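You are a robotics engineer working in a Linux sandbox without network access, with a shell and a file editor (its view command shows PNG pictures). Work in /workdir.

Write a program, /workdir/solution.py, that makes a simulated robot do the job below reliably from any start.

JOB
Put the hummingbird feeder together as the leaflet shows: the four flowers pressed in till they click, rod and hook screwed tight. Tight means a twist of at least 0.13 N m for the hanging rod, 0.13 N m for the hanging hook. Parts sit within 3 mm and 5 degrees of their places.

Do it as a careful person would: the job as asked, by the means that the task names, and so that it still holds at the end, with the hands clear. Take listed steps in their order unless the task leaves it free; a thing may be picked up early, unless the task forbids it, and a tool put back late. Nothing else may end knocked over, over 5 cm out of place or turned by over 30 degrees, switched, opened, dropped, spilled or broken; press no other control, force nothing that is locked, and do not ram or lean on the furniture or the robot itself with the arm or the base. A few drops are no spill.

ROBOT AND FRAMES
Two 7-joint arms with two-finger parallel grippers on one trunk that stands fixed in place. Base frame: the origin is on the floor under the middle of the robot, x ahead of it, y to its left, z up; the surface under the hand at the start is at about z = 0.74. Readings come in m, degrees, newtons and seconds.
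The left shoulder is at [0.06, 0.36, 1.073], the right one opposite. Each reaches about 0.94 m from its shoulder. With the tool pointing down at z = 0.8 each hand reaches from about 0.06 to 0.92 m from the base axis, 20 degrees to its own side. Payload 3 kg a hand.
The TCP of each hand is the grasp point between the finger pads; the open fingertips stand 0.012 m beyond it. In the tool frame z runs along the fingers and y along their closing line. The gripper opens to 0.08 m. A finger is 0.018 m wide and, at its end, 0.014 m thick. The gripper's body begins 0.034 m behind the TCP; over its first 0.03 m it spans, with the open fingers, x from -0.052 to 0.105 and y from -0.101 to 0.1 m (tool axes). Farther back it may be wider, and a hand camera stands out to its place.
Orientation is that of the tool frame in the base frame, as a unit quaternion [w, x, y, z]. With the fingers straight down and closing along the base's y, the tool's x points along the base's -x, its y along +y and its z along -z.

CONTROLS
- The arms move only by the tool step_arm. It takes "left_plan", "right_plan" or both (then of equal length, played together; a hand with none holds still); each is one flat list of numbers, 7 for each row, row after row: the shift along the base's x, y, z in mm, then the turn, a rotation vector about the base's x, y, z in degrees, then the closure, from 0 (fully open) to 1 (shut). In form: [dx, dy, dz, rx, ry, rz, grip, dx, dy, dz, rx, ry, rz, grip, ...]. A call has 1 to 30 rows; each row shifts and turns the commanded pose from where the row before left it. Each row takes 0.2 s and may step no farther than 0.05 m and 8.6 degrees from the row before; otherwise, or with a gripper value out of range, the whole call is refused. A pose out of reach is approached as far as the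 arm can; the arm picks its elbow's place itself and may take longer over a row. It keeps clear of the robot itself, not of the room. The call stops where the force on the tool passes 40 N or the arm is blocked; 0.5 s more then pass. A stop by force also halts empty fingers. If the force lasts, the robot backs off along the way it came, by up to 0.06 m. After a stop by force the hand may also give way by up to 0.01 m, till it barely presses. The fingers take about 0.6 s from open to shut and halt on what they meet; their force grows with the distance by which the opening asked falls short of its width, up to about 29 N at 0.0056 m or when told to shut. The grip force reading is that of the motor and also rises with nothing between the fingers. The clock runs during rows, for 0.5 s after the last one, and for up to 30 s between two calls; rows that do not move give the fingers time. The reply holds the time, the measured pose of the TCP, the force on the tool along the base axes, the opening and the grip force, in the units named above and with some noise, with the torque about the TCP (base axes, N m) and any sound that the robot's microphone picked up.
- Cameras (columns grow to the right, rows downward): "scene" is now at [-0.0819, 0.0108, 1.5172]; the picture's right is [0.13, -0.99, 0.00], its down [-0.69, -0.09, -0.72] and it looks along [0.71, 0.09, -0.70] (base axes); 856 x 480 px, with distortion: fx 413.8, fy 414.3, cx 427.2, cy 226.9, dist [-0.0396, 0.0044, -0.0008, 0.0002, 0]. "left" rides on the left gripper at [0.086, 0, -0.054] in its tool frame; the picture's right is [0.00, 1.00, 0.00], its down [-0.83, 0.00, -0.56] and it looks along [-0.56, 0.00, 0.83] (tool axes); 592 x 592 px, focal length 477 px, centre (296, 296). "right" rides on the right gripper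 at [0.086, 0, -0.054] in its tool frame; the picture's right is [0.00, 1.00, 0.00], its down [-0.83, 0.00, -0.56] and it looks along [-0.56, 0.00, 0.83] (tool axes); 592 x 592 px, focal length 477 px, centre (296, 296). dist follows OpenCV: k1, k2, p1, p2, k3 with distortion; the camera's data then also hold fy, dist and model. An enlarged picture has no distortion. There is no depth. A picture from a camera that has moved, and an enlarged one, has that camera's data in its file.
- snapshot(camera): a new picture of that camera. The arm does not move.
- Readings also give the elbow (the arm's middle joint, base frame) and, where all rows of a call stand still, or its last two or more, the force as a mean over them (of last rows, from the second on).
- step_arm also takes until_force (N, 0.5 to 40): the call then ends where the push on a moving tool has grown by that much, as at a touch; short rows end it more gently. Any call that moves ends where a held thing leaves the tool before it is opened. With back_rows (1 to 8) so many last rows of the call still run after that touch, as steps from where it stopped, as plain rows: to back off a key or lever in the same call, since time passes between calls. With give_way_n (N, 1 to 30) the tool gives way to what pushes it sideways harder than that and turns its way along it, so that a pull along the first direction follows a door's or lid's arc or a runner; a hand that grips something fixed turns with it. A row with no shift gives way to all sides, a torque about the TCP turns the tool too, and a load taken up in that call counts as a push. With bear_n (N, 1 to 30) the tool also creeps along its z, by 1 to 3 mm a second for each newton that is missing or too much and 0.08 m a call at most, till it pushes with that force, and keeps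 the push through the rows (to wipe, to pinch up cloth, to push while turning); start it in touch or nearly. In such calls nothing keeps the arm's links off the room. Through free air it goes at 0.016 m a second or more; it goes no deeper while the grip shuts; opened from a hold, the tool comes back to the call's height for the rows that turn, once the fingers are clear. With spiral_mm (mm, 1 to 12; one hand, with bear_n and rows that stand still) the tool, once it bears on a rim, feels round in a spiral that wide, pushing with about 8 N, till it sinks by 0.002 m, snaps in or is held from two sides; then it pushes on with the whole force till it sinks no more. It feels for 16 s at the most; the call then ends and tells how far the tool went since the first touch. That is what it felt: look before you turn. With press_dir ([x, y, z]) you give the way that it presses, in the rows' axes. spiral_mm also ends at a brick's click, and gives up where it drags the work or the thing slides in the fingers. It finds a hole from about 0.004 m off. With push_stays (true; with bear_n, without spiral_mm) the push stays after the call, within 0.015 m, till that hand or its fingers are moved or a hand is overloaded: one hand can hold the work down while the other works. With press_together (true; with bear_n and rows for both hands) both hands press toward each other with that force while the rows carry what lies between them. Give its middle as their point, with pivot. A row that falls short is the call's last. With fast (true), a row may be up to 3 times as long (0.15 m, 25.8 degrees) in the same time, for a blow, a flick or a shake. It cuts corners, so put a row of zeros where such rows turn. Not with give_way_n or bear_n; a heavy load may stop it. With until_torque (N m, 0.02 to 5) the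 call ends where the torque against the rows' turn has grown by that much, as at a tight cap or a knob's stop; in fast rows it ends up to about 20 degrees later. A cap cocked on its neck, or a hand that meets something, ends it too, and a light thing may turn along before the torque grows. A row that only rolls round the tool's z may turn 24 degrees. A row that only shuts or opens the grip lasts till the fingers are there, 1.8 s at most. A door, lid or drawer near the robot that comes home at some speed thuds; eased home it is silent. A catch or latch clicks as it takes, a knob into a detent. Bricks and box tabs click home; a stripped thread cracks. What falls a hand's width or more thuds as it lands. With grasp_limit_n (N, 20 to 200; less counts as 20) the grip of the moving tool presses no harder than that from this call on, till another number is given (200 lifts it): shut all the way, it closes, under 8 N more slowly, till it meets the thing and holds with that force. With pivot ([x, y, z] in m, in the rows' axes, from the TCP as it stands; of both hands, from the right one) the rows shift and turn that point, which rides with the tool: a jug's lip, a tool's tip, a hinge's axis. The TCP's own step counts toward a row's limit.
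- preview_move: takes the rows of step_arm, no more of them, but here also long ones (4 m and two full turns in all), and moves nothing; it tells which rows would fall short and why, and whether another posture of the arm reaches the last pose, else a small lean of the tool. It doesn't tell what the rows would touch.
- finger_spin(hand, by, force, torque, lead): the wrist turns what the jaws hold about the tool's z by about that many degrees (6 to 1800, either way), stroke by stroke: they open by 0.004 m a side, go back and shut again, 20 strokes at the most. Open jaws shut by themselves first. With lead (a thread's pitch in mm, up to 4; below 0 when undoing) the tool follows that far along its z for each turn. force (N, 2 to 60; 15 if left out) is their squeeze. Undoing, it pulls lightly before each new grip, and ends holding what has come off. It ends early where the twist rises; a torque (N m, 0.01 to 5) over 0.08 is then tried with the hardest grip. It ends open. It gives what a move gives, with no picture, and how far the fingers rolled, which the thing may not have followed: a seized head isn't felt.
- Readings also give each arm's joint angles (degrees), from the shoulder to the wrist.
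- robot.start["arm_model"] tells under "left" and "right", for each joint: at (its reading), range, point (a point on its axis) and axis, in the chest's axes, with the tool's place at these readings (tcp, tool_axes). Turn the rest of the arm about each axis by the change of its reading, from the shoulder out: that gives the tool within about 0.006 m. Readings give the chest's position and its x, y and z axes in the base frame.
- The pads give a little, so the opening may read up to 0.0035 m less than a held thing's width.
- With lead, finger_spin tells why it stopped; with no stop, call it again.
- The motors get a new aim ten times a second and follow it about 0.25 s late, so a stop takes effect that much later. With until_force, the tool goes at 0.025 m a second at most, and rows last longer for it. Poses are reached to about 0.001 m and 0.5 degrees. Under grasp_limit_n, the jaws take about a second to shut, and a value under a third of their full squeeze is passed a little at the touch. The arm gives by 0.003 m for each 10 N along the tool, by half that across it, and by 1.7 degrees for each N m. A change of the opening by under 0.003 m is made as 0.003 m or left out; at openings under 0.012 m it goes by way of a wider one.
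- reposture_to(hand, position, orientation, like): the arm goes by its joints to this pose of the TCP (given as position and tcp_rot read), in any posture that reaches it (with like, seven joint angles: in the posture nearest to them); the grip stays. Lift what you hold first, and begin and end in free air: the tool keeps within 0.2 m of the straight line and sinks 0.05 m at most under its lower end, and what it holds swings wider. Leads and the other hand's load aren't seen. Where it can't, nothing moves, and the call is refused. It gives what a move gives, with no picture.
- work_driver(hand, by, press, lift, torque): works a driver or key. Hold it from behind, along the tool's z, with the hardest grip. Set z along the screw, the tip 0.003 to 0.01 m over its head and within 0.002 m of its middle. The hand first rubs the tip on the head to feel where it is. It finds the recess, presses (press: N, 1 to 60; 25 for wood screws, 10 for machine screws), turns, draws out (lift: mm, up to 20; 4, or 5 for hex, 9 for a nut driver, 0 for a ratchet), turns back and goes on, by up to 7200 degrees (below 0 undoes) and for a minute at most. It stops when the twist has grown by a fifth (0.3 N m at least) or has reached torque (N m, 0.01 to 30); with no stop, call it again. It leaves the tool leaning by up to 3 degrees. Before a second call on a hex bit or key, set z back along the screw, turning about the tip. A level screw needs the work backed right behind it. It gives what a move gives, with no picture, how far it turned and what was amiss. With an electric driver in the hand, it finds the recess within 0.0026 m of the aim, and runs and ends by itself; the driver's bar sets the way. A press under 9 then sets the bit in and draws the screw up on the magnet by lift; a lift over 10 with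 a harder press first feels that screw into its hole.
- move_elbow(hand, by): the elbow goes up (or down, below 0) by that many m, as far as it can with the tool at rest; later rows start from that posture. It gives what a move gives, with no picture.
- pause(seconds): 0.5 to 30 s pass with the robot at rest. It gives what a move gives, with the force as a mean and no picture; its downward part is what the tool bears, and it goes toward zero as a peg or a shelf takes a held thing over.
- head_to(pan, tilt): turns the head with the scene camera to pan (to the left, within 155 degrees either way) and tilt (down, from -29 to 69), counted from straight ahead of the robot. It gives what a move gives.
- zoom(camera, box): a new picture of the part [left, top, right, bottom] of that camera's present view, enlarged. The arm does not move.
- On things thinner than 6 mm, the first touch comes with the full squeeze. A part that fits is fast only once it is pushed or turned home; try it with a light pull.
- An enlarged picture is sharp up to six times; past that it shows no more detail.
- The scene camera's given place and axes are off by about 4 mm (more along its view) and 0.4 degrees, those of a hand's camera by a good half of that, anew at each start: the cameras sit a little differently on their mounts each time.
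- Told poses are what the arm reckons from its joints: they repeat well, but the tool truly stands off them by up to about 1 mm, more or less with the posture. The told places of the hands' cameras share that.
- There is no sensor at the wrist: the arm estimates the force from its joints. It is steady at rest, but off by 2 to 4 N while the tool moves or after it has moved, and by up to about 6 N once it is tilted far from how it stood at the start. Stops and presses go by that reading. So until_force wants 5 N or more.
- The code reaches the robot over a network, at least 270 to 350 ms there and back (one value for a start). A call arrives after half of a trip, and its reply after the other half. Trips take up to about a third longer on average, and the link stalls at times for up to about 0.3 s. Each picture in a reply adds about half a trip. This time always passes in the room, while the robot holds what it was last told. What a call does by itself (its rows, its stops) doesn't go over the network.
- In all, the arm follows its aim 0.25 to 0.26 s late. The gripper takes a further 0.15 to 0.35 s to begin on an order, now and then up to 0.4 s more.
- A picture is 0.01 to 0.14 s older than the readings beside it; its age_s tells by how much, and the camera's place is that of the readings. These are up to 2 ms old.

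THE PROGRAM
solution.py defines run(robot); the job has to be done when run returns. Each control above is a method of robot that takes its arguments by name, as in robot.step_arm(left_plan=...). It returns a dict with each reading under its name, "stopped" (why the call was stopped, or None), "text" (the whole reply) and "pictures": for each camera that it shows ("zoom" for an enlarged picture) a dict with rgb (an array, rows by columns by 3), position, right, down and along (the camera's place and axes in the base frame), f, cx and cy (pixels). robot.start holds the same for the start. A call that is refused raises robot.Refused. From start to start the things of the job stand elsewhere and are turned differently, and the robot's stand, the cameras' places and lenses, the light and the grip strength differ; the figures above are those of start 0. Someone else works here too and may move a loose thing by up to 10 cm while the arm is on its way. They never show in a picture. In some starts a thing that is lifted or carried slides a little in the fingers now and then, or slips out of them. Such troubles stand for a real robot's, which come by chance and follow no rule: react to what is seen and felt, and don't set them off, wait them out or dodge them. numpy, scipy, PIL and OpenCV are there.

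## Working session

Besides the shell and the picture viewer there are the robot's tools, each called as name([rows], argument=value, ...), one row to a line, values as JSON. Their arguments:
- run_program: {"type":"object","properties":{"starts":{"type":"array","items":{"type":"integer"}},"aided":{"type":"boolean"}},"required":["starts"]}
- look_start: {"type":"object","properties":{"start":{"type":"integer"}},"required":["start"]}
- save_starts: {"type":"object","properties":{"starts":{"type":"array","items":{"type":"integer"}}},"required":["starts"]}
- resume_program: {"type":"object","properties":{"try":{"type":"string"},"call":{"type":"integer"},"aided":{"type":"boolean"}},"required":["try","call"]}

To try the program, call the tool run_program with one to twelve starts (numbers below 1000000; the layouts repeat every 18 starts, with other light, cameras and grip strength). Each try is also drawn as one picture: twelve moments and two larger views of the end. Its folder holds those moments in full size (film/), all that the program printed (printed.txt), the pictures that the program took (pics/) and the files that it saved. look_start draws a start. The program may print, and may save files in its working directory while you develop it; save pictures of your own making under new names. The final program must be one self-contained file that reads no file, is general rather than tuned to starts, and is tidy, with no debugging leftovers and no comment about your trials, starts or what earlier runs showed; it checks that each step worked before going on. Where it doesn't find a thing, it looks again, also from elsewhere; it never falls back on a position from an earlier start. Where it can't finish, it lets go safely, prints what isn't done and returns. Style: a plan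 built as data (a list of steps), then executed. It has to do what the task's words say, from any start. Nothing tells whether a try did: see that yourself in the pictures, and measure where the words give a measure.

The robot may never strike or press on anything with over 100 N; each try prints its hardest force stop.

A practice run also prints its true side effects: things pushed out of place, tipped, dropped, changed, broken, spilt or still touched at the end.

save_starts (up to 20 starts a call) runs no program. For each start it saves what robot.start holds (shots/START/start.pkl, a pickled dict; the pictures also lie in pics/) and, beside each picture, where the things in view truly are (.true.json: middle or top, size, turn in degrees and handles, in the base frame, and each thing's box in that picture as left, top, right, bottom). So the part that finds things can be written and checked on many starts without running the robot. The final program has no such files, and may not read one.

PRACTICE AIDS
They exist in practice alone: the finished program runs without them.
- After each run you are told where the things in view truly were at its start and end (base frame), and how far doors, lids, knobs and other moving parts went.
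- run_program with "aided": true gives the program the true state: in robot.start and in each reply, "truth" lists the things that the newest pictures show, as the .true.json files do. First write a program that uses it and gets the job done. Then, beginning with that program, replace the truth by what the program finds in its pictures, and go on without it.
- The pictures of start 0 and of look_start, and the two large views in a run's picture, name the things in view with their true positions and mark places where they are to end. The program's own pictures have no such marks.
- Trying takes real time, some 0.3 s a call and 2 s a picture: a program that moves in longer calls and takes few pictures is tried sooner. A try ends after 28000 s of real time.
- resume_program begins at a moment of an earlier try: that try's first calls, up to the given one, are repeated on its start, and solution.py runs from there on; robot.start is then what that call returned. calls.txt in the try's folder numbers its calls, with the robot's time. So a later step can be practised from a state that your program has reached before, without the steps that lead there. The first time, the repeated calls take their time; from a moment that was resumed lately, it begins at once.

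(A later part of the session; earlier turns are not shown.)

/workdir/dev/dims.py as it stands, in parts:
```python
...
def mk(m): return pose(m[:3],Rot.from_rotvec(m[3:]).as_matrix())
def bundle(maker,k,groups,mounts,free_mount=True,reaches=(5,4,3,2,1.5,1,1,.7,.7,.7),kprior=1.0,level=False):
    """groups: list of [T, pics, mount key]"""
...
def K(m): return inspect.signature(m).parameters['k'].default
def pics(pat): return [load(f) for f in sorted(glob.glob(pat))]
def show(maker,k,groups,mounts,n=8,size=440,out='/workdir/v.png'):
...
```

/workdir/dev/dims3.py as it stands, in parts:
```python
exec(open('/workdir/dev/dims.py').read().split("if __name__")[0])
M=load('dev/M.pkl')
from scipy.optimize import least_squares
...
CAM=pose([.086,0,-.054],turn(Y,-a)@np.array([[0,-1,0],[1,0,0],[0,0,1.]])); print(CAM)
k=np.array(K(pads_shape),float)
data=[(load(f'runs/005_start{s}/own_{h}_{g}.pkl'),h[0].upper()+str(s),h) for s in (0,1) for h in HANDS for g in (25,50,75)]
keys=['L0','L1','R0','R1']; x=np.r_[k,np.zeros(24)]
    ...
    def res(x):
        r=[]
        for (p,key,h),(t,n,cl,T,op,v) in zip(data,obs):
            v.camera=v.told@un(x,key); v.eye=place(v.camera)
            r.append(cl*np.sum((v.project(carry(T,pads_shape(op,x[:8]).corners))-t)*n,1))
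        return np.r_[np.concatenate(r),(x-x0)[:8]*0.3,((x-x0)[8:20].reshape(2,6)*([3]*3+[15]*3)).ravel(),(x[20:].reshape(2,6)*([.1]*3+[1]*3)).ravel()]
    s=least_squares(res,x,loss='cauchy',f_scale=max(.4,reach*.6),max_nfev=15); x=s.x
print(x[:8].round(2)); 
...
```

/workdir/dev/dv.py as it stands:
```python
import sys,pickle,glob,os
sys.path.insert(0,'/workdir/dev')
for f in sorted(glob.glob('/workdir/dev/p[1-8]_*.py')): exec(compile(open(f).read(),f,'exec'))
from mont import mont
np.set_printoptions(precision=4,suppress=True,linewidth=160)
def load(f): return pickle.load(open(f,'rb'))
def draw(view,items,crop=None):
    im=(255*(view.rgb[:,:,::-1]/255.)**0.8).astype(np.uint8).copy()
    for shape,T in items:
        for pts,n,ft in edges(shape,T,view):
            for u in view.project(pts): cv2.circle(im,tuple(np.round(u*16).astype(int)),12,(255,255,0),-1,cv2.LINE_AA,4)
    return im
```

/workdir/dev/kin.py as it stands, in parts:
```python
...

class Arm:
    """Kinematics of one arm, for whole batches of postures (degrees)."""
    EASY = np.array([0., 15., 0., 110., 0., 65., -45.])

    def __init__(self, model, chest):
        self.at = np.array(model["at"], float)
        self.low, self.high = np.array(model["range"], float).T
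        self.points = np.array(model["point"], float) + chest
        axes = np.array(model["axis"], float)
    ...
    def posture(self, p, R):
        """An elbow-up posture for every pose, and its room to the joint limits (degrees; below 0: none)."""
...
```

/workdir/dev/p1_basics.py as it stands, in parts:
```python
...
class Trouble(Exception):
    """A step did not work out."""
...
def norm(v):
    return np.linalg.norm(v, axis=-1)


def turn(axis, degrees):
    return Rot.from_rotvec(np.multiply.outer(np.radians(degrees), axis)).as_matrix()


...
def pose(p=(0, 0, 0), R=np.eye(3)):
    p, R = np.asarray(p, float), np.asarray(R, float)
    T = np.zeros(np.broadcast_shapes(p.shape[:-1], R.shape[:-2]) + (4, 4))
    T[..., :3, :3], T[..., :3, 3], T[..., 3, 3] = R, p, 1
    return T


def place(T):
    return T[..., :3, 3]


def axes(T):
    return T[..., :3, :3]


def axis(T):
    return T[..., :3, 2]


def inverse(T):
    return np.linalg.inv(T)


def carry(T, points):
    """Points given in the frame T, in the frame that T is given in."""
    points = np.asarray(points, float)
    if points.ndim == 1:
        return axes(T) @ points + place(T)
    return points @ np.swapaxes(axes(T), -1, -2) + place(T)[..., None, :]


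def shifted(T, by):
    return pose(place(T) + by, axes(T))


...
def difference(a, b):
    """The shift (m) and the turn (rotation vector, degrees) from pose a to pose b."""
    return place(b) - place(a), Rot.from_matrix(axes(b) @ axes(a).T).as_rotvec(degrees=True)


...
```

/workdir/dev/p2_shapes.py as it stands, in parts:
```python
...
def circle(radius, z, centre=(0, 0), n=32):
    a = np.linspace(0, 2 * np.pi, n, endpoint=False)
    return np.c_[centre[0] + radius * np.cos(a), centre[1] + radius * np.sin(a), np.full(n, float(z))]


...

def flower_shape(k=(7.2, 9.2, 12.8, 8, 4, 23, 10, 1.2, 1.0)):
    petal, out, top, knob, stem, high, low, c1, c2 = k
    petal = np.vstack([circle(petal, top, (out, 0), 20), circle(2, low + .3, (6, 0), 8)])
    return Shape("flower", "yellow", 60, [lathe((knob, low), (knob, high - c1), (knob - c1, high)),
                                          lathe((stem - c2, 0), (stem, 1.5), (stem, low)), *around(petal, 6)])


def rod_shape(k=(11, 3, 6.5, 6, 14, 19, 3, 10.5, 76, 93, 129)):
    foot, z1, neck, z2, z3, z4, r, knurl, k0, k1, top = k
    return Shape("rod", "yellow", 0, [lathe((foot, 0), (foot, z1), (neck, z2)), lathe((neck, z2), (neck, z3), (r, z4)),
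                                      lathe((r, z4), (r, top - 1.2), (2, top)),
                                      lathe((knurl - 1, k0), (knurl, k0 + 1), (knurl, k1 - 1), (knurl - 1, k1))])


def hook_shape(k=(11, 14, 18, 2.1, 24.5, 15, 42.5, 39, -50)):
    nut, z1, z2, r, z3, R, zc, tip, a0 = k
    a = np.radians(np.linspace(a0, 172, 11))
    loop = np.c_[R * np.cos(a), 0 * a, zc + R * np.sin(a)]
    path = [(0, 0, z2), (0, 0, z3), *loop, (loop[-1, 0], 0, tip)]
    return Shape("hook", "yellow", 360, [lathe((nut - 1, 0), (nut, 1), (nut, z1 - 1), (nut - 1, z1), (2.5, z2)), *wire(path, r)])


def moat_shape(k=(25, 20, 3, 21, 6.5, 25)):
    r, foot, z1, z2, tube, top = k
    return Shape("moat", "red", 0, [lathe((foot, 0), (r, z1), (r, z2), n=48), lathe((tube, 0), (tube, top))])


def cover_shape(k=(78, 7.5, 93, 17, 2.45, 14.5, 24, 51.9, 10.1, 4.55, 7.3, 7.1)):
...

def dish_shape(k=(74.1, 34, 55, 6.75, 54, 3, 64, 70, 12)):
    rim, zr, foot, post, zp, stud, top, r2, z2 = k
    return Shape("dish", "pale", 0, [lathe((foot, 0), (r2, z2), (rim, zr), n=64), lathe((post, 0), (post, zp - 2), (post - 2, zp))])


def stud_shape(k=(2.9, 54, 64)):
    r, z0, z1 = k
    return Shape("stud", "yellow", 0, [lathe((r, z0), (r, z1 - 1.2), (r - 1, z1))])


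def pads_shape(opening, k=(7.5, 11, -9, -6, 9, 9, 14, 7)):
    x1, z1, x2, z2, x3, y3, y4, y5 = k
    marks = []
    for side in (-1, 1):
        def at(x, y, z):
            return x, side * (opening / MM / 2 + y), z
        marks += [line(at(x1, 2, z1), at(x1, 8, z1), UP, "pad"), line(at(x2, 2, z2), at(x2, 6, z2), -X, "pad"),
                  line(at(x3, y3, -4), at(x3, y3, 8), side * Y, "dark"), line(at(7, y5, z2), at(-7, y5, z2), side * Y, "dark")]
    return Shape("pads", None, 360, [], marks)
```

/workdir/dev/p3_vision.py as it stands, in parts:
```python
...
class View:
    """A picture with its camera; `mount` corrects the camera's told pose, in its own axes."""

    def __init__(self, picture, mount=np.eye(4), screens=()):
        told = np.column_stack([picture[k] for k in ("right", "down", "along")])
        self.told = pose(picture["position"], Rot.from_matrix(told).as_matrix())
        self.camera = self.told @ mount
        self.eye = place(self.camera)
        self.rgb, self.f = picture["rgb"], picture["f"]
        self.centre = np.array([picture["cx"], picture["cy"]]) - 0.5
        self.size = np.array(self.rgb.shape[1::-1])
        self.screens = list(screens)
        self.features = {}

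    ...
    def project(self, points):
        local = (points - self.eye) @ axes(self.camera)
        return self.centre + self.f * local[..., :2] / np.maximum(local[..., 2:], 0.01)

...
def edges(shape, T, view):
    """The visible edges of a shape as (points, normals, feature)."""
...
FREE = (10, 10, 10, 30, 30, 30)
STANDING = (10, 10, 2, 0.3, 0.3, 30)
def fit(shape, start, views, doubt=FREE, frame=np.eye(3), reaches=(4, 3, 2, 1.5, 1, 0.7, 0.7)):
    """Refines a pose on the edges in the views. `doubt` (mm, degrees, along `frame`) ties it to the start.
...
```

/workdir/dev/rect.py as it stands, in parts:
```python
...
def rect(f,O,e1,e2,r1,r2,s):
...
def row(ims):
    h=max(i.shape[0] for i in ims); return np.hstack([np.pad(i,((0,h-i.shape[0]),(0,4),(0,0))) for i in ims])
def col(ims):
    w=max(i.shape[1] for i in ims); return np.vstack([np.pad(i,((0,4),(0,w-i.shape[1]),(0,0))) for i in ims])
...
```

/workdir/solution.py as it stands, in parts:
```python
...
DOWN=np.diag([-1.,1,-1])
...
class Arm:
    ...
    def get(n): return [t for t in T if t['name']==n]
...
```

```bash
cd /workdir; python3 - <<'EOF'
s=open('dev/dims.py').read()
s=s.replace("def pics(pat): return [load(f) for f in sorted(glob.glob(pat))]",'''CAM=pose([.086,0,-.054],turn(Y,-34.32)@np.array([[0,-1,0],[1,0,0],[0,0,1.]]))
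def alt(p):
    C=pose(p['tcp'],p['R'])@CAM; p=dict(p); p['position']=place(C); p['right'],p['down'],p['along']=axes(C).T; return p
def pics(pat): return [alt(load(f)) for f in sorted(glob.glob(pat))]''')
open('dev/dims.py','w').write(s)
s=open('dev/dims3.py').read()
s=s.replace("M=load('dev/M.pkl')","M=load('dev/ML.pkl');M['R0']=np.zeros(6);M['R1']=np.zeros(6)")
s=s.replace("data=[(load(f'runs/005_start{s}/own_{h}_{g}.pkl')","data=[(alt(load(f'runs/005_start{s}/own_{h}_{g}.pkl'))")
s=s.replace("(x-x0)[:8]*0.3,((x-x0)[8:20].reshape(2,6)*([3]*3+[15]*3)).ravel(),(x[20:].reshape(2,6)*([.1]*3+[1]*3)).ravel()]","(x-x0)[:8]*[30,.1,30,.1,3,.1,.1,.1],((x-x0)[8:20].reshape(2,6)*([2]*3+[8]*3)).ravel(),(x[20:].reshape(2,6)*([.1]*3+[1]*3)).ravel()]")
s=s.replace("s=least_squares(res,x,loss='cauchy',f_scale=max(.4,reach*.6),max_nfev=15); x=s.x","""def rob(x):
        r=res(x); c=max(.4,reach*.6); r[:-32]=np.sign(r[:-32])*c*np.sqrt(np.log1p((r[:-32]/c)**2))*0.5; return r
    x=least_squares(rob,x,max_nfev=15).x""")
open('dev/dims3.py','w').write(s)
EOF
python3 dev/dims.py; python3 dev/dims3.py | tail -6
```

```text
cover_shape k [78.05, 7.37, 92.94, 16.81, 2.44, 14.5, 23.76, 51.97, 9.76, 4.57, 7.28, 6.79]
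 resid [0.17 0.22 0.16 0.21 0.23 0.17 0.29 0.2  0.11 0.24 0.16 0.18 0.1  0.19 0.16 0.1  0.16 0.08 0.2  0.11 0.08 0.11 0.16 0.16]
 pose [0.6334 0.3608 0.7408] [-0.0001 -0.0001  1.    ] -81.9
 pose [0.6552 0.3339 0.7406] [-0.0006  0.0014  1.    ] -101.2
 mount L0 [ 0.4  -0.36 -1.4 ] [0.212 0.169 0.183]
 mount L1 [ 0.91 -0.42 -6.91] [-0.087  0.022  0.   ]
[ 7.5   9.84 -8.99 -5.64  8.58  9.17 14.    8.11]
L0 [ 0.49 -0.27 -1.42  0.19  0.11  0.08] [ 0.4  -0.36 -1.4   0.21  0.17  0.18]
L1 [ 1.05 -0.08 -6.6  -0.1  -0.03 -0.06] [ 0.91 -0.42 -6.91 -0.09  0.02  0.  ]
R0 [ 1.81  0.06  0.85 -0.3  -0.19 -0.31] [0. 0. 0. 0. 0. 0.]
R1 [ 3.96  2.    0.85  0.51 -0.49  0.26] [0. 0. 0. 0. 0. 0.]
[0.2256 0.3058 0.2438 0.4251 0.238  0.2015 0.318  0.3512]
```

View /workdir/v.png

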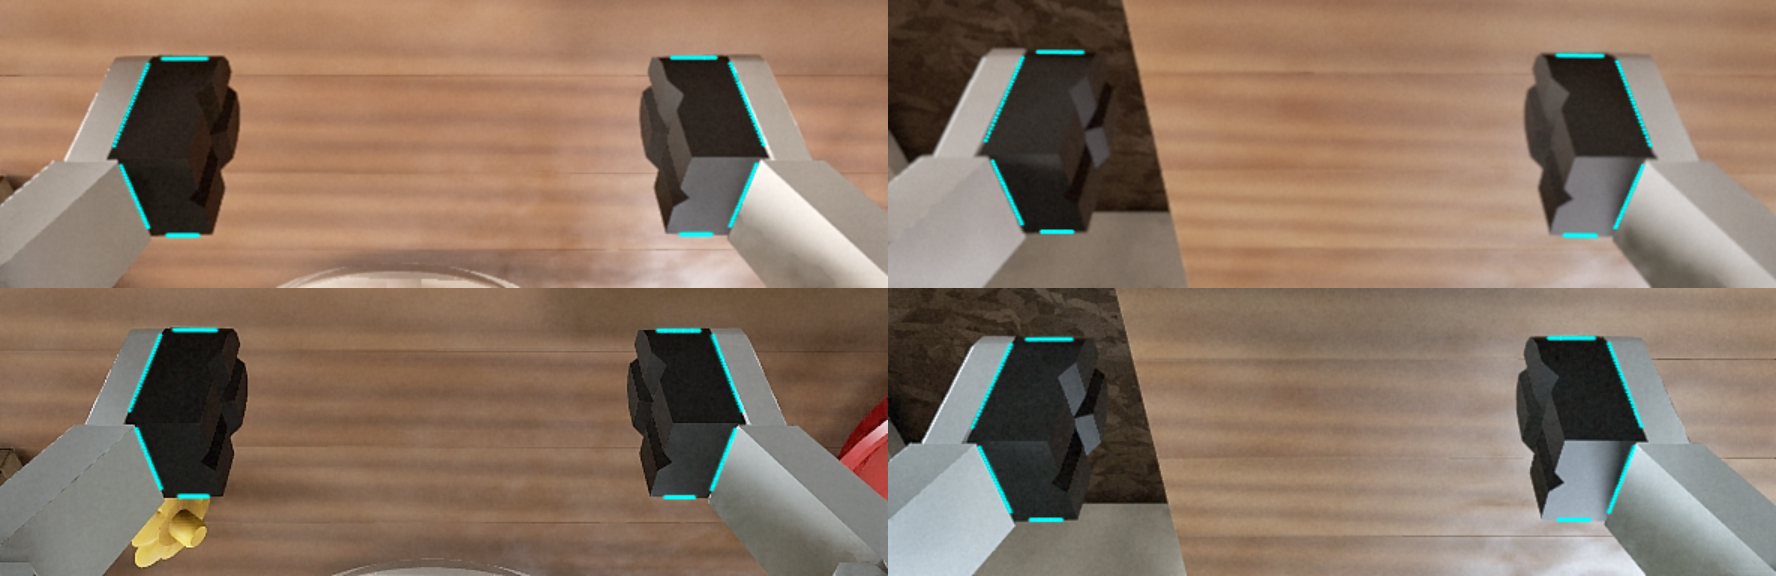

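```bash
cd /workdir; sed -i 's/k=(7.5, 11, -9, -6, 9, 9, 14, 7)/k=(7.5, 9.85, -9, -5.65, 8.6, 9.17, 14, 8.1)/' dev/p2_shapes.py; cat > dev/t.py <<'EOF'
exec(open('/workdir/dev/dims.py').read().split("if __name__")[0])
from base import quat_R
def calib(p,op):
    v=View(p); T=v.told@inverse(CAM); sh=pads_shape(op)
    st=[fit(sh,shifted(T,axes(v.told)@np.array(d)*MM),[v],(5,5,5,.3,.3,.3),reaches=(4,3,2,1,.7,.7)) for d in ((0,0,0),(0,4,0),(0,-4,0),(4,0,0),(-4,0,0))]
    b=max(st,key=lambda f:f.score); m=inverse(CAM)@inverse(b.pose)@v.told
    return np.r_[place(m)*1000,Rot.from_matrix(axes(m)).as_rotvec(degrees=True)],b.score
A=[]
for s in range(18):
    st=load(f'shots/{s}/start.pkl'); o=[calib(st['pictures'][h],0.08) for h in HANDS]; A+=[x[0] for x in o]
    print(s,*[f'{x[0].round(1)} {x[1]:.2f}' for x in o])
print(np.mean(A,0),np.std(A,0))
for k in ('left','right'):
  for g in (0,25,50,75):
    p=load(f'runs/005_start1/own_{k}_{g}.pkl'); x=calib(p,p['read'][k+'_opening']); print(k,g,x[0].round(2),x[1])
from rect import rect,row,col
import rect as rc
M=load('dev/M2.pkl')
def fixed(f,key):
    p=alt(load(f)); v=View(p,mk(M[key])); p['position']=v.eye; p['right'],p['down'],p['along']=axes(v.camera).T; pickle.dump(p,open('/tmp/p.pkl','wb')); return '/tmp/p.pkl'
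a=rect(fixed('runs/005_start0/board_0.pkl','R0'),[.735,-.135,.754],[0,-1,0],[1,0,0],(-120,120),(-90,90),3.6)
b=rect(fixed('runs/005_start0/board_3.pkl','R0'),[.735,-.135,.764],[0,-1,0],[1,0,0],(-120,120),(-90,90),3.6)
c=rect(fixed('runs/005_start0/board_0.pkl','R0'),[.655,-.135,.74],[0,-1,0],[0,0,1],(-120,120),(-10,30),3.6)
d=rect(fixed('runs/005_start0/board_0.pkl','R0'),[.767,-.135,.748],[0,-1,0],[0,0,1],(-120,120),(-10,30),3.6)
cv2.imwrite('v.png',col([row([a,b]),row([c,d])]))
EOF
python3 dev/t.py
```

```text
0 [ 0.8 -0.8 -1.2 -0.1 -0.1  0. ] 1.00 [ 1.7  0.5  0.8 -0.  -0.1 -0.3] 0.97
1 [ 1.   0.  -6.6 -0.  -0.  -0.1] 1.00 [ 3.2  1.2  1.2  0.1 -0.1  0. ] 0.99
2 [ 2.   1.7 -2.9 -0.1 -0.1 -0.2] 1.00 [ 0.1 -0.1 -2.1  0.1 -0.1  0. ] 0.93
3 [-4.2  2.7 -1.9 -0.1 -0.1 -0.1] 1.00 [ 0.8  2.1 -0.   0.  -0.1 -0. ] 1.00
4 [-0.3  0.8 -6.7 -0.   0.  -0.2] 1.00 [-0.5 -1.5 -1.   0.1 -0.1  0. ] 0.98
5 [-1.  -1.  -0.2 -0.  -0.  -0. ] 1.00 [ 1.   2.9  0.4 -0.  -0.1  0. ] 0.98
6 [-1.5 -0.4  5.4 -0.1  0.  -0. ] 1.00 [-0.4 -0.3  0.7 -0.   0.   0.2] 1.00
7 [ 2.1 -1.6  3.4 -0.1 -0.1 -0.1] 1.00 [ 0.7 -1.4  4.4  0.1 -0.1 -0.1] 1.00
8 [ 1.   2.5 -0.8 -0.1 -0.1 -0.1] 1.00 [-0.  -1.3  1.  -0.  -0.1 -0.1] 1.00
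9 [-1.9 -0.3 -5.7 -0.  -0.1 -0.1] 1.00 [ 0.6  1.3  1.1  0.  -0.   0. ] 0.88
10 [-0.4 -0.7  0.3 -0.1 -0.  -0. ] 1.00 [-0.6  3.5  1.3 -0.1 -0.1  0.2] 1.00
11 [ 0.2  2.3 -1.1 -0.1  0.   0.2] 1.00 [ 2.8  2.   3.6 -0.  -0.2 -0.2] 0.99
12 [ 2.5  0.8  1.4 -0.1 -0.1 -0.2] 1.00 [-1.3  1.7 -0.7  0.  -0.   0.1] 0.87
13 [ 1.7  0.6  1.5 -0.1 -0.  -0.2] 0.96 [ 0.7 -1.5  4.6  0.   0.1  0.3] 0.85
14 [ 2.3  2.5 -3.1 -0.  -0.   0.1] 1.00 [-0.4  1.4 -3.2  0.  -0.1 -0.2] 0.93
15 [ 0.2 -0.3  1.5 -0.2 -0.   0. ] 1.00 [ 0.7 -0.4 -0.2 -0.1  0.  -0. ] 1.00
16 [ 1.8  1.5  0.5 -0.1 -0.1 -0.2] 1.00 [ 0.7  1.4  3.5  0.1 -0.1 -0.1] 1.00
17 [-1.5  2.6 -0.4 -0.1 -0.   0. ] 1.00 [-0.7  1.7 -3.  -0.1 -0.1 -0.1] 1.00
[ 0.3797  0.7192 -0.1194 -0.0395 -0.0627 -0.0375] [1.4801 1.4427 2.8318 0.0635 0.063  0.1313]
left 0 [ 1.11  0.04 -6.62 -0.03 -0.03 -0.04] 1.0
left 25 [ 1.21  0.04 -6.71 -0.02 -0.1  -0.04] 1.0
left 50 [ 1.13  0.16 -6.55  0.   -0.07 -0.06] 1.0
left 75 [ 1.16  0.12 -6.81  0.03 -0.06 -0.01] 1.0
right 0 [ 3.16  1.26  1.23  0.06 -0.1   0.06] 0.9938187732267632
right 25 [ 3.15  1.18  1.07  0.05 -0.09  0.07] 0.9713758056983351
right 50 [ 3.15  1.28  1.18  0.07 -0.09  0.07] 0.9940797209739686
right 75 [ 3.22  1.15  0.92  0.04 -0.1   0.09] 1.0
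```

View /workdir/v.png

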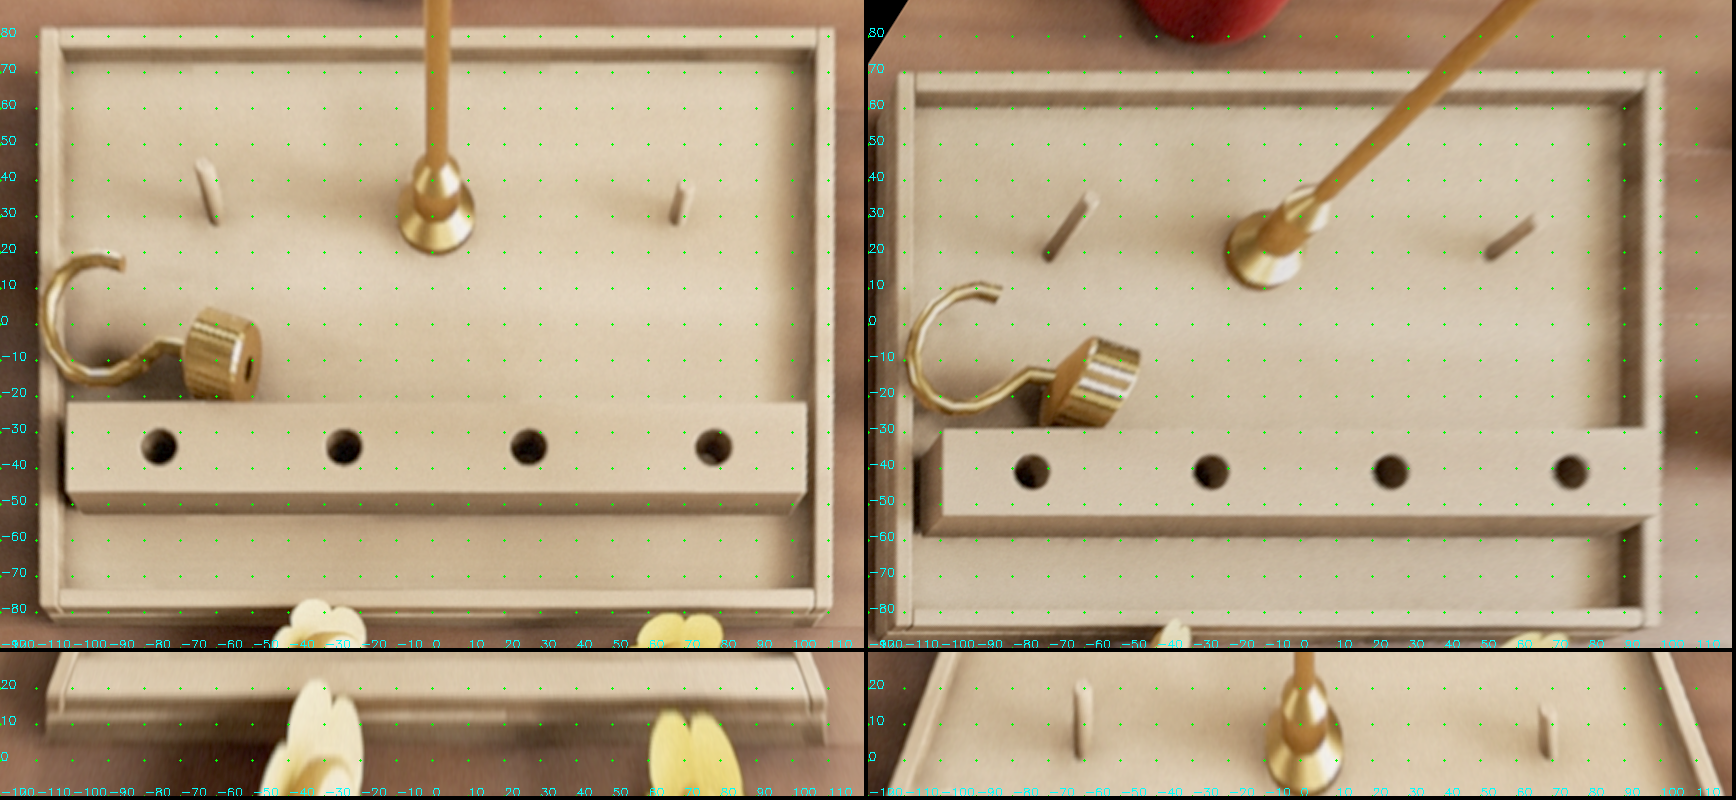

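```bash
cd /workdir; cat > dev/t.py <<'EOF'
exec(open('/workdir/dev/dims.py').read().split("if __name__")[0])
A='runs/005_start0/';B='runs/005_start1/'
R={'R0':np.array([1.7e-3,.5e-3,.8e-3,0,-.0017,-.005]),'R1':np.array([3.2e-3,1.2e-3,1.15e-3,.001,-.0017,.001])}
G=[[pose([.767,-.135,.748]),pics(A+'rod*.pkl'),'R0'],[pose([.767,-.135,.748]),pics(B+'rod*.pkl'),'R1']]
bundle(rod_shape,K(rod_shape),G,R,kprior=2)
G=[[pose([.858,-.124,.74]),pics(A+'moat*.pkl'),'R0'],[pose([.767,-.073,.748]),pics(B+'moat*.pkl'),'R1']]
bundle(moat_shape,K(moat_shape),G,R,free_mount=False,level=True,kprior=2)
G=[[pose([.671,-.219,.748],turn(UP,-43)),pics(B+'hook*.pkl'),'R1']]
bundle(hook_shape,K(hook_shape),G,R,free_mount=False,kprior=2)
G=[]
for f,p,key in [(B+'fl0',[.678,.029,.753],'R1'),(B+'fl1',[.638,-.12,.751],'R1'),(B+'fl2',[.827,-.26,.751],'R1'),(B+'fl3',[.641,-.163,.751],'R1'),(A+'fl0',[.641,-.103,.751],'R0'),(A+'fl1',[.718,-.304,.753],'R0'),(A+'fl3',[.81,-.309,.751],'R0')]:
    P=pics(f+'*.pkl'); V=[View(x,mk(R[key])) for x in P]; t={B+'fl0':122,B+'fl3':42,A+'fl0':42,A+'fl1':122,A+'fl3':180}.get(f,0)
    fs=flower_shape(); c=[]
    for az in (range(0,360,40) if 0<t<180 else [0]):
        for a in (0,30):
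            Rm=turn(UP,az)@turn(X,t)@turn(UP,a); c.append(fit(fs,pose(p-Rm@fs.middle,Rm),V))
    best=max(c,key=lambda f:f.score); print(best.score)
    G.append([best.pose,P,key])
k=bundle(flower_shape,K(flower_shape),G,R,free_mount=False,kprior=1)
M=load('dev/ML.pkl')
G=[[pose([.768,.102,.74]),pics(A+'dish*.pkl'),'L0'],[pose([.787,.116,.74]),pics(B+'dish*.pkl'),'L1']]
bundle(dish_shape,K(dish_shape),G,M,free_mount=False,kprior=3,level=True)
EOF
python3 dev/t.py | grep -v mount
```

```text
rod_shape k [10.98, 2.74, 6.41, 6.0, 14.69, 19.24, 2.74, 10.47, 76.63, 94.99, 130.14]
 resid [0.16 0.39 0.29 0.09 0.09 0.07 0.1  0.07 0.07 0.07]
 pose [ 0.767 -0.135  0.749] [ 0.0017 -0.0028  1.    ] 0.5
 pose [ 0.7667 -0.1351  0.746 ] [0.     0.0004 1.    ] -2.0
moat_shape k [24.88, 20.0, 3.02, 20.98, 6.5, 25.0]
 resid [0.27 0.31 0.23 0.13 0.14 0.1  0.21]
 pose [ 0.8584 -0.1243  0.7431] [-0.0067 -0.0044  1.    ] -0.2
 pose [ 0.7665 -0.0732  0.7483] [ 0.0054 -0.0007  1.    ] -0.1
hook_shape k [10.86, 14.8, 18.15, 2.0, 24.61, 15.1, 43.54, 40.67, -50.6]
 resid [0.13 0.12 0.17 0.51 0.25]
 pose [ 0.6713 -0.2196  0.7459] [-0.0059  0.0075  1.    ] -43.3
0.4443026372456345
0.5889777283216345
0.7972287248498127
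0.6213772166851927
0.17343338439323483
0.5398567242021945
0.5851950905501144
flower_shape k [8.01, 8.94, 13.14, 8.15, 4.42, 23.64, 9.74, 1.51, 0.96]
 resid [0.06 0.22 0.32 0.06 0.05 0.33 0.03 0.03 0.14 0.12 0.07 0.31 0.32 0.27 0.1  0.12 0.14 0.13 0.12]
 pose [0.6765 0.0391 0.757 ] [ 0.093  -0.8419 -0.5315] -2.0
 pose [ 0.6373 -0.1201  0.7386] [-0.0006 -0.0019  1.    ] 20.9
 pose [ 0.8264 -0.2603  0.7384] [-0.      0.0002  1.    ] 21.3
 pose [ 0.6345 -0.1688  0.7406] [0.4879 0.4758 0.7318] 123.3
 pose [ 0.6431 -0.0942  0.7408] [-0.0715 -0.7468  0.6612] -7.8
 pose [ 0.7178 -0.3133  0.7607] [ 0.0576  0.8356 -0.5464] 168.4
 pose [ 0.8102 -0.3097  0.7642] [ 0.0164  0.0129 -0.9998] 14.1
dish_shape k [74.19, 33.05, 55.0, 6.75, 54.0, 3.0, 64.0, 71.08, 12.97]
 resid [0.12 0.1  0.21 0.15 0.15 0.31 0.25 0.31]
 pose [0.7685 0.1033 0.7414] [0.0013 0.0013 1.    ] 0.3
 pose [0.7866 0.1161 0.7412] [ 0.0025 -0.0044  1.    ] -1.4
```

```bash
cd /workdir; python3 - <<'EOF'
s=open('dev/p2_shapes.py').read()
s=s.replace("k=(7.2, 9.2, 12.8, 8, 4, 23, 10, 1.2, 1.0)","k=(7.8, 8.7, 12.8, 8, 4.3, 23, 9.6, 1.3, 1.0)")
s=s.replace("k=(11, 3, 6.5, 6, 14, 19, 3, 10.5, 76, 93, 129)","k=(11, 2.7, 6.4, 6, 14.5, 19, 2.85, 10.45, 76, 94, 129)")
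s=s.replace("k=(11, 14, 18, 2.1, 24.5, 15, 42.5, 39, -50)","k=(10.9, 14.3, 18, 2, 24.2, 15, 43, 40, -50.6)")
s=s.replace("k=(74.1, 34, 55, 6.75, 54, 3, 64, 70, 12)","k=(74.1, 34, 55, 6.75, 54, 3, 64, 71, 14)")
s+='''FLOWER, ROD, HOOK, MOAT, COVER, DISH, STUD = flower_shape(), rod_shape(), hook_shape(), moat_shape(), cover_shape(), dish_shape(), stud_shape()


'''
open('dev/p2_shapes.py','w').write(s)
s=open('dev/p3_vision.py').read()
a=s.index('    """A picture with its camera'); b=s.index('        self.eye = place')
s=s[:a]+'''    """A picture, the pose of its camera (right, down, along) and the boxes that screen things from it."""

    def __init__(self, picture, camera, screens=()):
        self.camera = camera
'''+s[b:]
open('dev/p3_vision.py','w').write(s)
EOF
cp dev/kin.py dev/p4_arm.py; python3 - <<'EOF'
s=open('/workdir/dev/p4_arm.py').read()
s='# ---------------------------------------------------------------- arms\n\n'+s[s.index('class Arm'):]+'\n\n'
open('/workdir/dev/p4_arm.py','w').write(s)
EOF
cat > dev/p5_hand.py <<'EOF'
CAMERA = pose([0.086, 0, -0.054], turn(Y, -34.32) @ turn(UP, 90))
FOCAL, PIXELS = 476.7, 592


def box(x, y, z):
    """Centre and half size of a box given by its spans in mm."""
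    spans = np.array([x, y, z], float) * MM
    return spans.mean(1), np.abs(spans[:, 1] - spans[:, 0]) / 2


def gripper_boxes(opening):
    """The gripper in its tool frame: two pads, two shanks, body, camera and wrist."""
    w = opening / MM / 2
    return [*(box((-9, 9), (s * w, s * (w + 14)), (-6, 12)) for s in (-1, 1)),
            *(box((-11, 11), (s * (w + 7), s * (w + 26)), (-34, -6)) for s in (-1, 1)),
            box((-23, 23), (-103, 103), (-60, -34)), box((-33, 33), (-105, 105), (-110, -55)),
            box((-53, -25), (-19, 19), (-86, -45)), box((70, 110), (-17, 17), (-84, -44)),
            box((25, 80), (-8, 8), (-105, -68)), box((-48, 48), (-48, 48), (-250, -100)),
            box((-48, 48), (-95, 95), (-160, -105))]


class Hand:
    """One arm with its gripper and camera."""

    def __init__(self, link, name):
        self.link, self.name = link, name
        self.arm = Arm(link.state["arm_model"][name], np.array(link.state["chest position"]))
        self.mount = CAMERA
        self.closure = 1 - min(self.opening, 0.08) / 0.08

    def read(self, what):
        return np.array(self.link.state[f"{self.name}_{what}"], float)

    @property
    def pose(self):
        w, *xyz = self.read("tcp_rot")
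        return pose(self.read("position"), Rot.from_quat([*xyz, w]).as_matrix())

    @property
    def opening(self):
        return float(self.read("opening"))

    def rows(self, rows, **options):
        """Plays rows of (shift in m, turn in degrees) with the grip as it is."""
        plan = [float(v) for shift, spin in rows for v in (*(np.asarray(shift) / MM), *spin, self.closure)]
        return self.link.call("step_arm", **{f"{self.name}_plan": plan}, **options)

    def step(self, shift, spin=(0, 0, 0), pace=0.03, **options):
        """A straight move; `pace` is the longest row."""
        count = int(max(1, np.ceil(norm(shift) / pace), np.ceil(norm(spin) / 7)))
        for first in range(0, count, 30):
            reply = self.rows([(np.divide(shift, count), np.divide(spin, count))] * min(30, count - first), **options)
            if reply["stopped"]:
                break
        return reply

    def move(self, T, **options):
        return self.step(*difference(self.pose, T), **options)

    def settle(self, T):
        """Moves to a pose nearby and trims what is left."""
        for _ in range(3):
            self.move(T)
            shift, spin = difference(self.pose, T)
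            if norm(shift) < 0.3 * MM and norm(spin) < 0.25:
                break

    def jaws(self, opening, force=200):
        self.closure = float(np.clip(1 - opening / 0.08, 0, 1))
        return self.rows([(np.zeros(3), np.zeros(3))], grasp_limit_n=force)

    def repose(self, T, q):
        x, y, z, w = Rot.from_matrix(axes(T)).as_quat()
        return self.link.call("reposture_to", hand=self.name, position=place(T).tolist(),
                              orientation=[float(v) for v in (w, x, y, z)], like=[float(v) for v in q])

    def screens(self):
        return [(self.pose @ pose(centre), half + 0.5 * MM) for centre, half in gripper_boxes(self.opening)[:4]]

    def look(self, centre=None, radius=None, screens=()):
        """A picture; with a centre, enlarged to show that much around it."""
        camera = self.pose @ self.mount
        if centre is None:
            picture = self.link.call("snapshot", camera=self.name)["pictures"][self.name]
        else:
            local = carry(inverse(camera), centre)
            half = np.clip(FOCAL * radius * norm(local) / local[2] ** 2, 50, PIXELS / 2)
            middle = np.clip(PIXELS / 2 + FOCAL * local[:2] / local[2], half, PIXELS - half)
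            corners = [int(round(v)) for v in (*(middle - half), *(middle + half))]
            picture = self.link.call("zoom", camera=self.name, box=corners)["pictures"]["zoom"]
        return View(picture, camera, self.screens() + list(screens))

    def calibrate(self):
        """Finds how the camera sits on the gripper from the edges of the finger pads."""
        self.mount = CAMERA
        view, pads = self.look(), pads_shape(self.opening)
        view.screens = []
        starts = [shifted(self.pose, axes(view.camera) @ way * 4 * MM) for way in (0 * X, X, -X, Y, -Y)]
        best = max((fit(pads, T, [view], (5, 5, 5, .3, .3, .3)) for T in starts), key=lambda f: f.score)
        self.mount = inverse(best.pose) @ view.camera
        return best.score


class Link:
    """The robot and its latest readings."""

    def __init__(self, robot):
        self.robot, self.state = robot, dict(robot.start)

    def call(self, control, **arguments):
        try:
            reply = getattr(self.robot, control)(**arguments)
        except self.robot.Refused as refusal:
            raise Trouble(f"{control} was refused: {refusal}") from refusal
        self.state.update(reply)
        return reply


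EOF
cat > dev/x_common.py <<'EOF'
import pickle
np.set_printoptions(precision=4,suppress=True,linewidth=160)
def brief(r,h):
    keep=[l for l in r['text'].split('\n') if not l.startswith(('left','right','chest','head')) or l.startswith(tuple(h+'_'+k for k in('pos','force','wrist','open','finger')))]
    return ' | '.join(keep).replace(h+'_','')
NS=[0]
def keep(view,name,items=()):
    NS[0]+=1
    pickle.dump(dict(pic=dict(rgb=view.rgb,f=view.f,cx=view.centre[0]+.5,cy=view.centre[1]+.5),camera=view.camera,screens=view.screens,items=[(s.name,T) for s,T in items]),open(f'k{NS[0]:03d}_{name}.pkl','wb'))
    im=view.rgb[:,:,::-1].copy()
    for shape,T in items:
        for pts,n,ft in edges(shape,T,view):
            for u in view.project(pts): cv2.circle(im,tuple(np.round(u*16).astype(int)),12,(255,255,0),-1,cv2.LINE_AA,4)
    cv2.imwrite(f'k{NS[0]:03d}_{name}.png',im)
def setup(robot):
    L=Link(robot); H={h:Hand(L,h) for h in HANDS}
    return L,H['left'],H['right']
def truth(L,name): return [t for t in L.state['truth'] if name in t['name']]
def goto(h,T):
    q,room=h.arm.posture(place(T),axes(T)); assert room[0]>0,('unreachable',place(T)); h.repose(T,q[0])
def see(h,shape,T,name,doubt=FREE,radius=None,**kw):
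    v=h.look(carry(T,shape.middle),radius or shape.radius*1.3+0.004); f=fit(shape,T,[v],doubt,**kw); keep(v,name,[(shape,f.pose)])
    print(name,place(f.pose),axis(f.pose),round(f.score,2)); return f.pose
def down(yaw=0,tilt=0): return turn(UP,yaw)@turn(Y,-tilt)@DOWN
EOF
cat > dev/mk.sh <<'EOF'
#!/bin/bash
cd /workdir; cat dev/p[1-5]_*.py dev/x_common.py "$@" > solution.py; python3 -m py_compile solution.py
EOF
chmod +x dev/mk.sh; cat > dev/x1.py <<'EOF'
def run(robot):
    L,l,r=setup(robot)
    T0={n:truth(L,n) for n in('dish','cover','flower')}
    print(l.calibrate(),r.calibrate())
    r.move(pose([.45,-.42,1.0],DOWN))
    D=pose(T0['dish'][0]['centre'][:2]+[TABLE])
    l.move(pose(place(D)+[0,0,.13],down(-15)))
    D=see(l,DISH,D,'dish',STANDING); S=see(l,STUD,pose(place(D)),'stud',(5,5,.3,.1,.1,.1),radius=0.05)
    l.jaws(0.04); G=pose(place(D)+[0,0,.047],down(-15)); l.move(shifted(G,UP*.02)); print('err',difference(l.pose,shifted(G,UP*.02))); l.settle(G); print('err',difference(l.pose,G))
    print(brief(l.jaws(0),'left'))
    print(brief(l.step(UP*.04),'left')); print(brief(L.call('pause',seconds=.5),'left'))
    W=np.array([.57,.14,TABLE]); l.move(pose(W+[0,0,.087],down(-15))); keep(l.look(),'carry')
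    l.step(-UP*.032); print(brief(l.step(-UP*.012,until_force=6),'left')); l.jaws(0.06); l.step(UP*.07)
    D=see(l,DISH,pose(W),'dish2',STANDING); S=see(l,STUD,pose(place(D)),'stud2',(5,5,.3,.1,.1,.1),radius=0.05)
    t=T0['cover'][0]; C=pose(t['centre'][:2]+[TABLE],turn(UP,t['yaw']))
    l.move(pose(place(C)+[0,0,.12],DOWN)); C=see(l,COVER,C,'cover',STANDING)
    G=pose(place(C)+[0,0,.0265],DOWN); l.move(shifted(G,UP*.02)); C=see(l,COVER,C,'cover',STANDING); G=pose(place(C)+[0,0,.0265],DOWN); l.settle(G)
    print(brief(l.jaws(0),'left')); g=inverse(l.pose)@C
    l.step(UP*.085); print(brief(L.call('pause',seconds=.5),'left')); g=inverse(l.pose)@see(l,COVER,l.pose@g,'held',(3,3,3,3,3,3)); print(g)
    E=pose(place(D)+[0,0,.075],axes(C)); l.move(E@inverse(g)); l.settle(E@inverse(g)); keep(l.look(),'above')
    print(brief(l.step(-UP*.055,until_force=6,pace=.004),'left')); print('cover at',place(l.pose@g))
    print(brief(l.step(-UP*.008,until_force=15,pace=.002),'left')); print('cover at',place(l.pose@g))
    C=l.pose@g; l.jaws(0.06); l.step(UP*.07); C=see(l,COVER,C,'placed')
    l.move(pose([.45,.45,1.0],DOWN))
    t=[t for t in T0['flower'] if t['tilt']==0][0]; F=pose(t['centre'][:2]+[TABLE],turn(UP,20))
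    r.move(pose(place(F)+[0,0,.18],DOWN)); r.jaws(0.04); r.move(pose(place(F)+[0,0,.06],DOWN)); F=see(r,FLOWER,F,'flower',(5,5,1,1,1,30))
    G=pose(place(F)+[0,0,.0258],DOWN); r.move(shifted(G,UP*.012));r.settle(G); print(brief(r.jaws(0),'right')); g=inverse(r.pose)@F
    r.step(UP*.1); g=inverse(r.pose)@see(r,FLOWER,r.pose@g,'heldf',(2,2,2,5,5,10)); print(g)
    port=carry(C,[.052,0,.01]); r.move(pose(port+[0,0,.06],DOWN)); C=see(r,COVER,C,'cover_r',(5,5,2,.3,.3,3)); port=carry(C,[.052,0,.01])
    E=pose(port+UP*.004,axes(r.pose@g)); r.settle(E@inverse(g)); keep(r.look(port,.03),'port',[(COVER,C),(FLOWER,r.pose@g)])
    for i in range(20):
        rep=r.step(-UP*.001); rep=L.call('pause',seconds=.5) if 'click' not in rep['text'] else rep
        print('tip',(place(r.pose@g)-port)[2].round(4),brief(rep,'right'))
        if r.read('force')[2]>30 or 'click' in rep['text']: break
    keep(r.look(port,.03),'pressed',[(COVER,C),(FLOWER,r.pose@g)])
    F=r.pose@g; r.jaws(0.04); r.step(UP*.04); F=see(r,FLOWER,F,'seated'); C=see(r,COVER,C,'cover_r',(5,5,2,.3,.3,3)); print(place(inverse(C)@F)); r.step(UP*.1)
EOF
dev/mk.sh dev/x1.py
```

```text
(no output)
```

run_program(starts=[1], aided=true)

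```text
start 1: the program ran to its end; ended at 141 s after 107 calls; force stops 0; side effects: none; picture: runs/006_start1/film.png
truly, at the start (base frame, m): nectar dish middle [0.787, 0.116, 0.772], turned -88.0 degrees; feeder cover middle [0.655, 0.334, 0.752], turned -101.0 degrees; ant moat middle [0.767, -0.073, 0.76], turned -90.0 degrees; feeder flower middle [0.678, 0.029, 0.753], turned 14.0 degrees; feeder flower middle [0.638, -0.12, 0.751], turned 171.0 degrees; feeder flower middle [0.827, -0.26, 0.751], turned 171.0 degrees; feeder flower middle [0.641, -0.163, 0.751], turned -82.0 degrees; hanging rod middle [0.767, -0.135, 0.812], turned -90.0 degrees; hanging hook middle [0.671, -0.219, 0.778], turned -43.0 degrees; feeder parts board middle [0.735, -0.135, 0.753], turned -90.0 degrees
truly, at the end (base frame, m): 
] | wrist_torque: [-0.07, -0.03, 0.03] | opening: 0.0146 | finger_force: 43.9
tip -0.003 clock: 102.2 | position: [0.564, 0.0875, 0.817] | force: [-0.4, 0.1, 2.5] | wrist_torque: [-0.19, -0.16, 0.01] | opening: 0.0146 | finger_force: 42.8
tip -0.0041 clock: 104.8 | position: [0.564, 0.0876, 0.8159] | force: [0.1, 0.3, 2.2] | wrist_torque: [-0.14, 0.1, 0.04] | opening: 0.0146 | finger_force: 43.4
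tip -0.0049 clock: 107.2 | position: [0.564, 0.0874, 0.8151] | force: [-0.1, 0.0, 1.9] | wrist_torque: [0.06, 0.06, 0.08] | opening: 0.0146 | finger_force: 42.7
tip -0.006 clock: 109.7 | position: [0.5641, 0.0875, 0.814] | force: [-0.2, -0.5, 2.4] | wrist_torque: [-0.16, -0.02, 0.07] | opening: 0.0146 | finger_force: 42.8
tip -0.0071 clock: 112.2 | position: [0.564, 0.0874, 0.8129] | force: [0.0, -0.5, 2.4] | wrist_torque: [-0.07, 0.02, 0.12] | opening: 0.0146 | finger_force: 43.3
tip -0.0081 clock: 114.8 | position: [0.564, 0.0875, 0.8119] | force: [-0.3, -0.9, 2.3] | wrist_torque: [0.07, -0.04, 0.07] | opening: 0.0146 | finger_force: 42.8
tip -0.0088 clock: 117.3 | position: [0.5639, 0.0874, 0.8112] | force: [-0.6, -1.0, 2.2] | wrist_torque: [0.02, -0.12, -0.06] | opening: 0.0146 | finger_force: 43.2
tip -0.0099 clock: 119.9 | position: [0.564, 0.0875, 0.8101] | force: [-0.1, -0.8, 2.0] | wrist_torque: [0.26, 0.09, -0.15] | opening: 0.0146 | finger_force: 43.3
tip -0.0111 clock: 122.4 | position: [0.5641, 0.0875, 0.8089] | force: [0.0, -0.8, 1.8] | wrist_torque: [0.19, 0.06, -0.02] | opening: 0.0146 | finger_force: 42.9
tip -0.0119 clock: 124.9 | position: [0.5641, 0.0875, 0.8081] | force: [-0.4, -0.4, 1.7] | wrist_torque: [-0.04, -0.04, 0.02] | opening: 0.0146 | finger_force: 44.0
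tip -0.013 clock: 127.4 | position: [0.5641, 0.0874, 0.807] | force: [0.3, -0.4, 1.8] | wrist_torque: [-0.09, 0.06, -0.01] | opening: 0.0146 | finger_force: 43.2
tip -0.0141 clock: 129.9 | position: [0.5642, 0.0877, 0.8059] | force: [0.5, 0.1, 1.1] | wrist_torque: [-0.16, -0.06, 0.04] | opening: 0.0146 | finger_force: 42.9
tip -0.015 clock: 132.3 | position: [0.5639, 0.0875, 0.805] | force: [0.0, 0.2, 1.0] | wrist_torque: [-0.05, -0.12, 0.13] | opening: 0.0146 | finger_force: 42.7
tip -0.016 clock: 134.9 | position: [0.5641, 0.0876, 0.804] | force: [-0.2, 0.1, 0.9] | wrist_torque: [-0.05, 0.0, -0.11] | opening: 0.0146 | finger_force: 42.9
seated [0.563  0.088  0.7777] [-0.0479  0.0457  0.9978] 0.01
cover_r [0.5747 0.1399 0.7885] [-0.0505 -0.0554  0.9972] 0.02
[ 0.0537 -0.0034 -0.0073]
```

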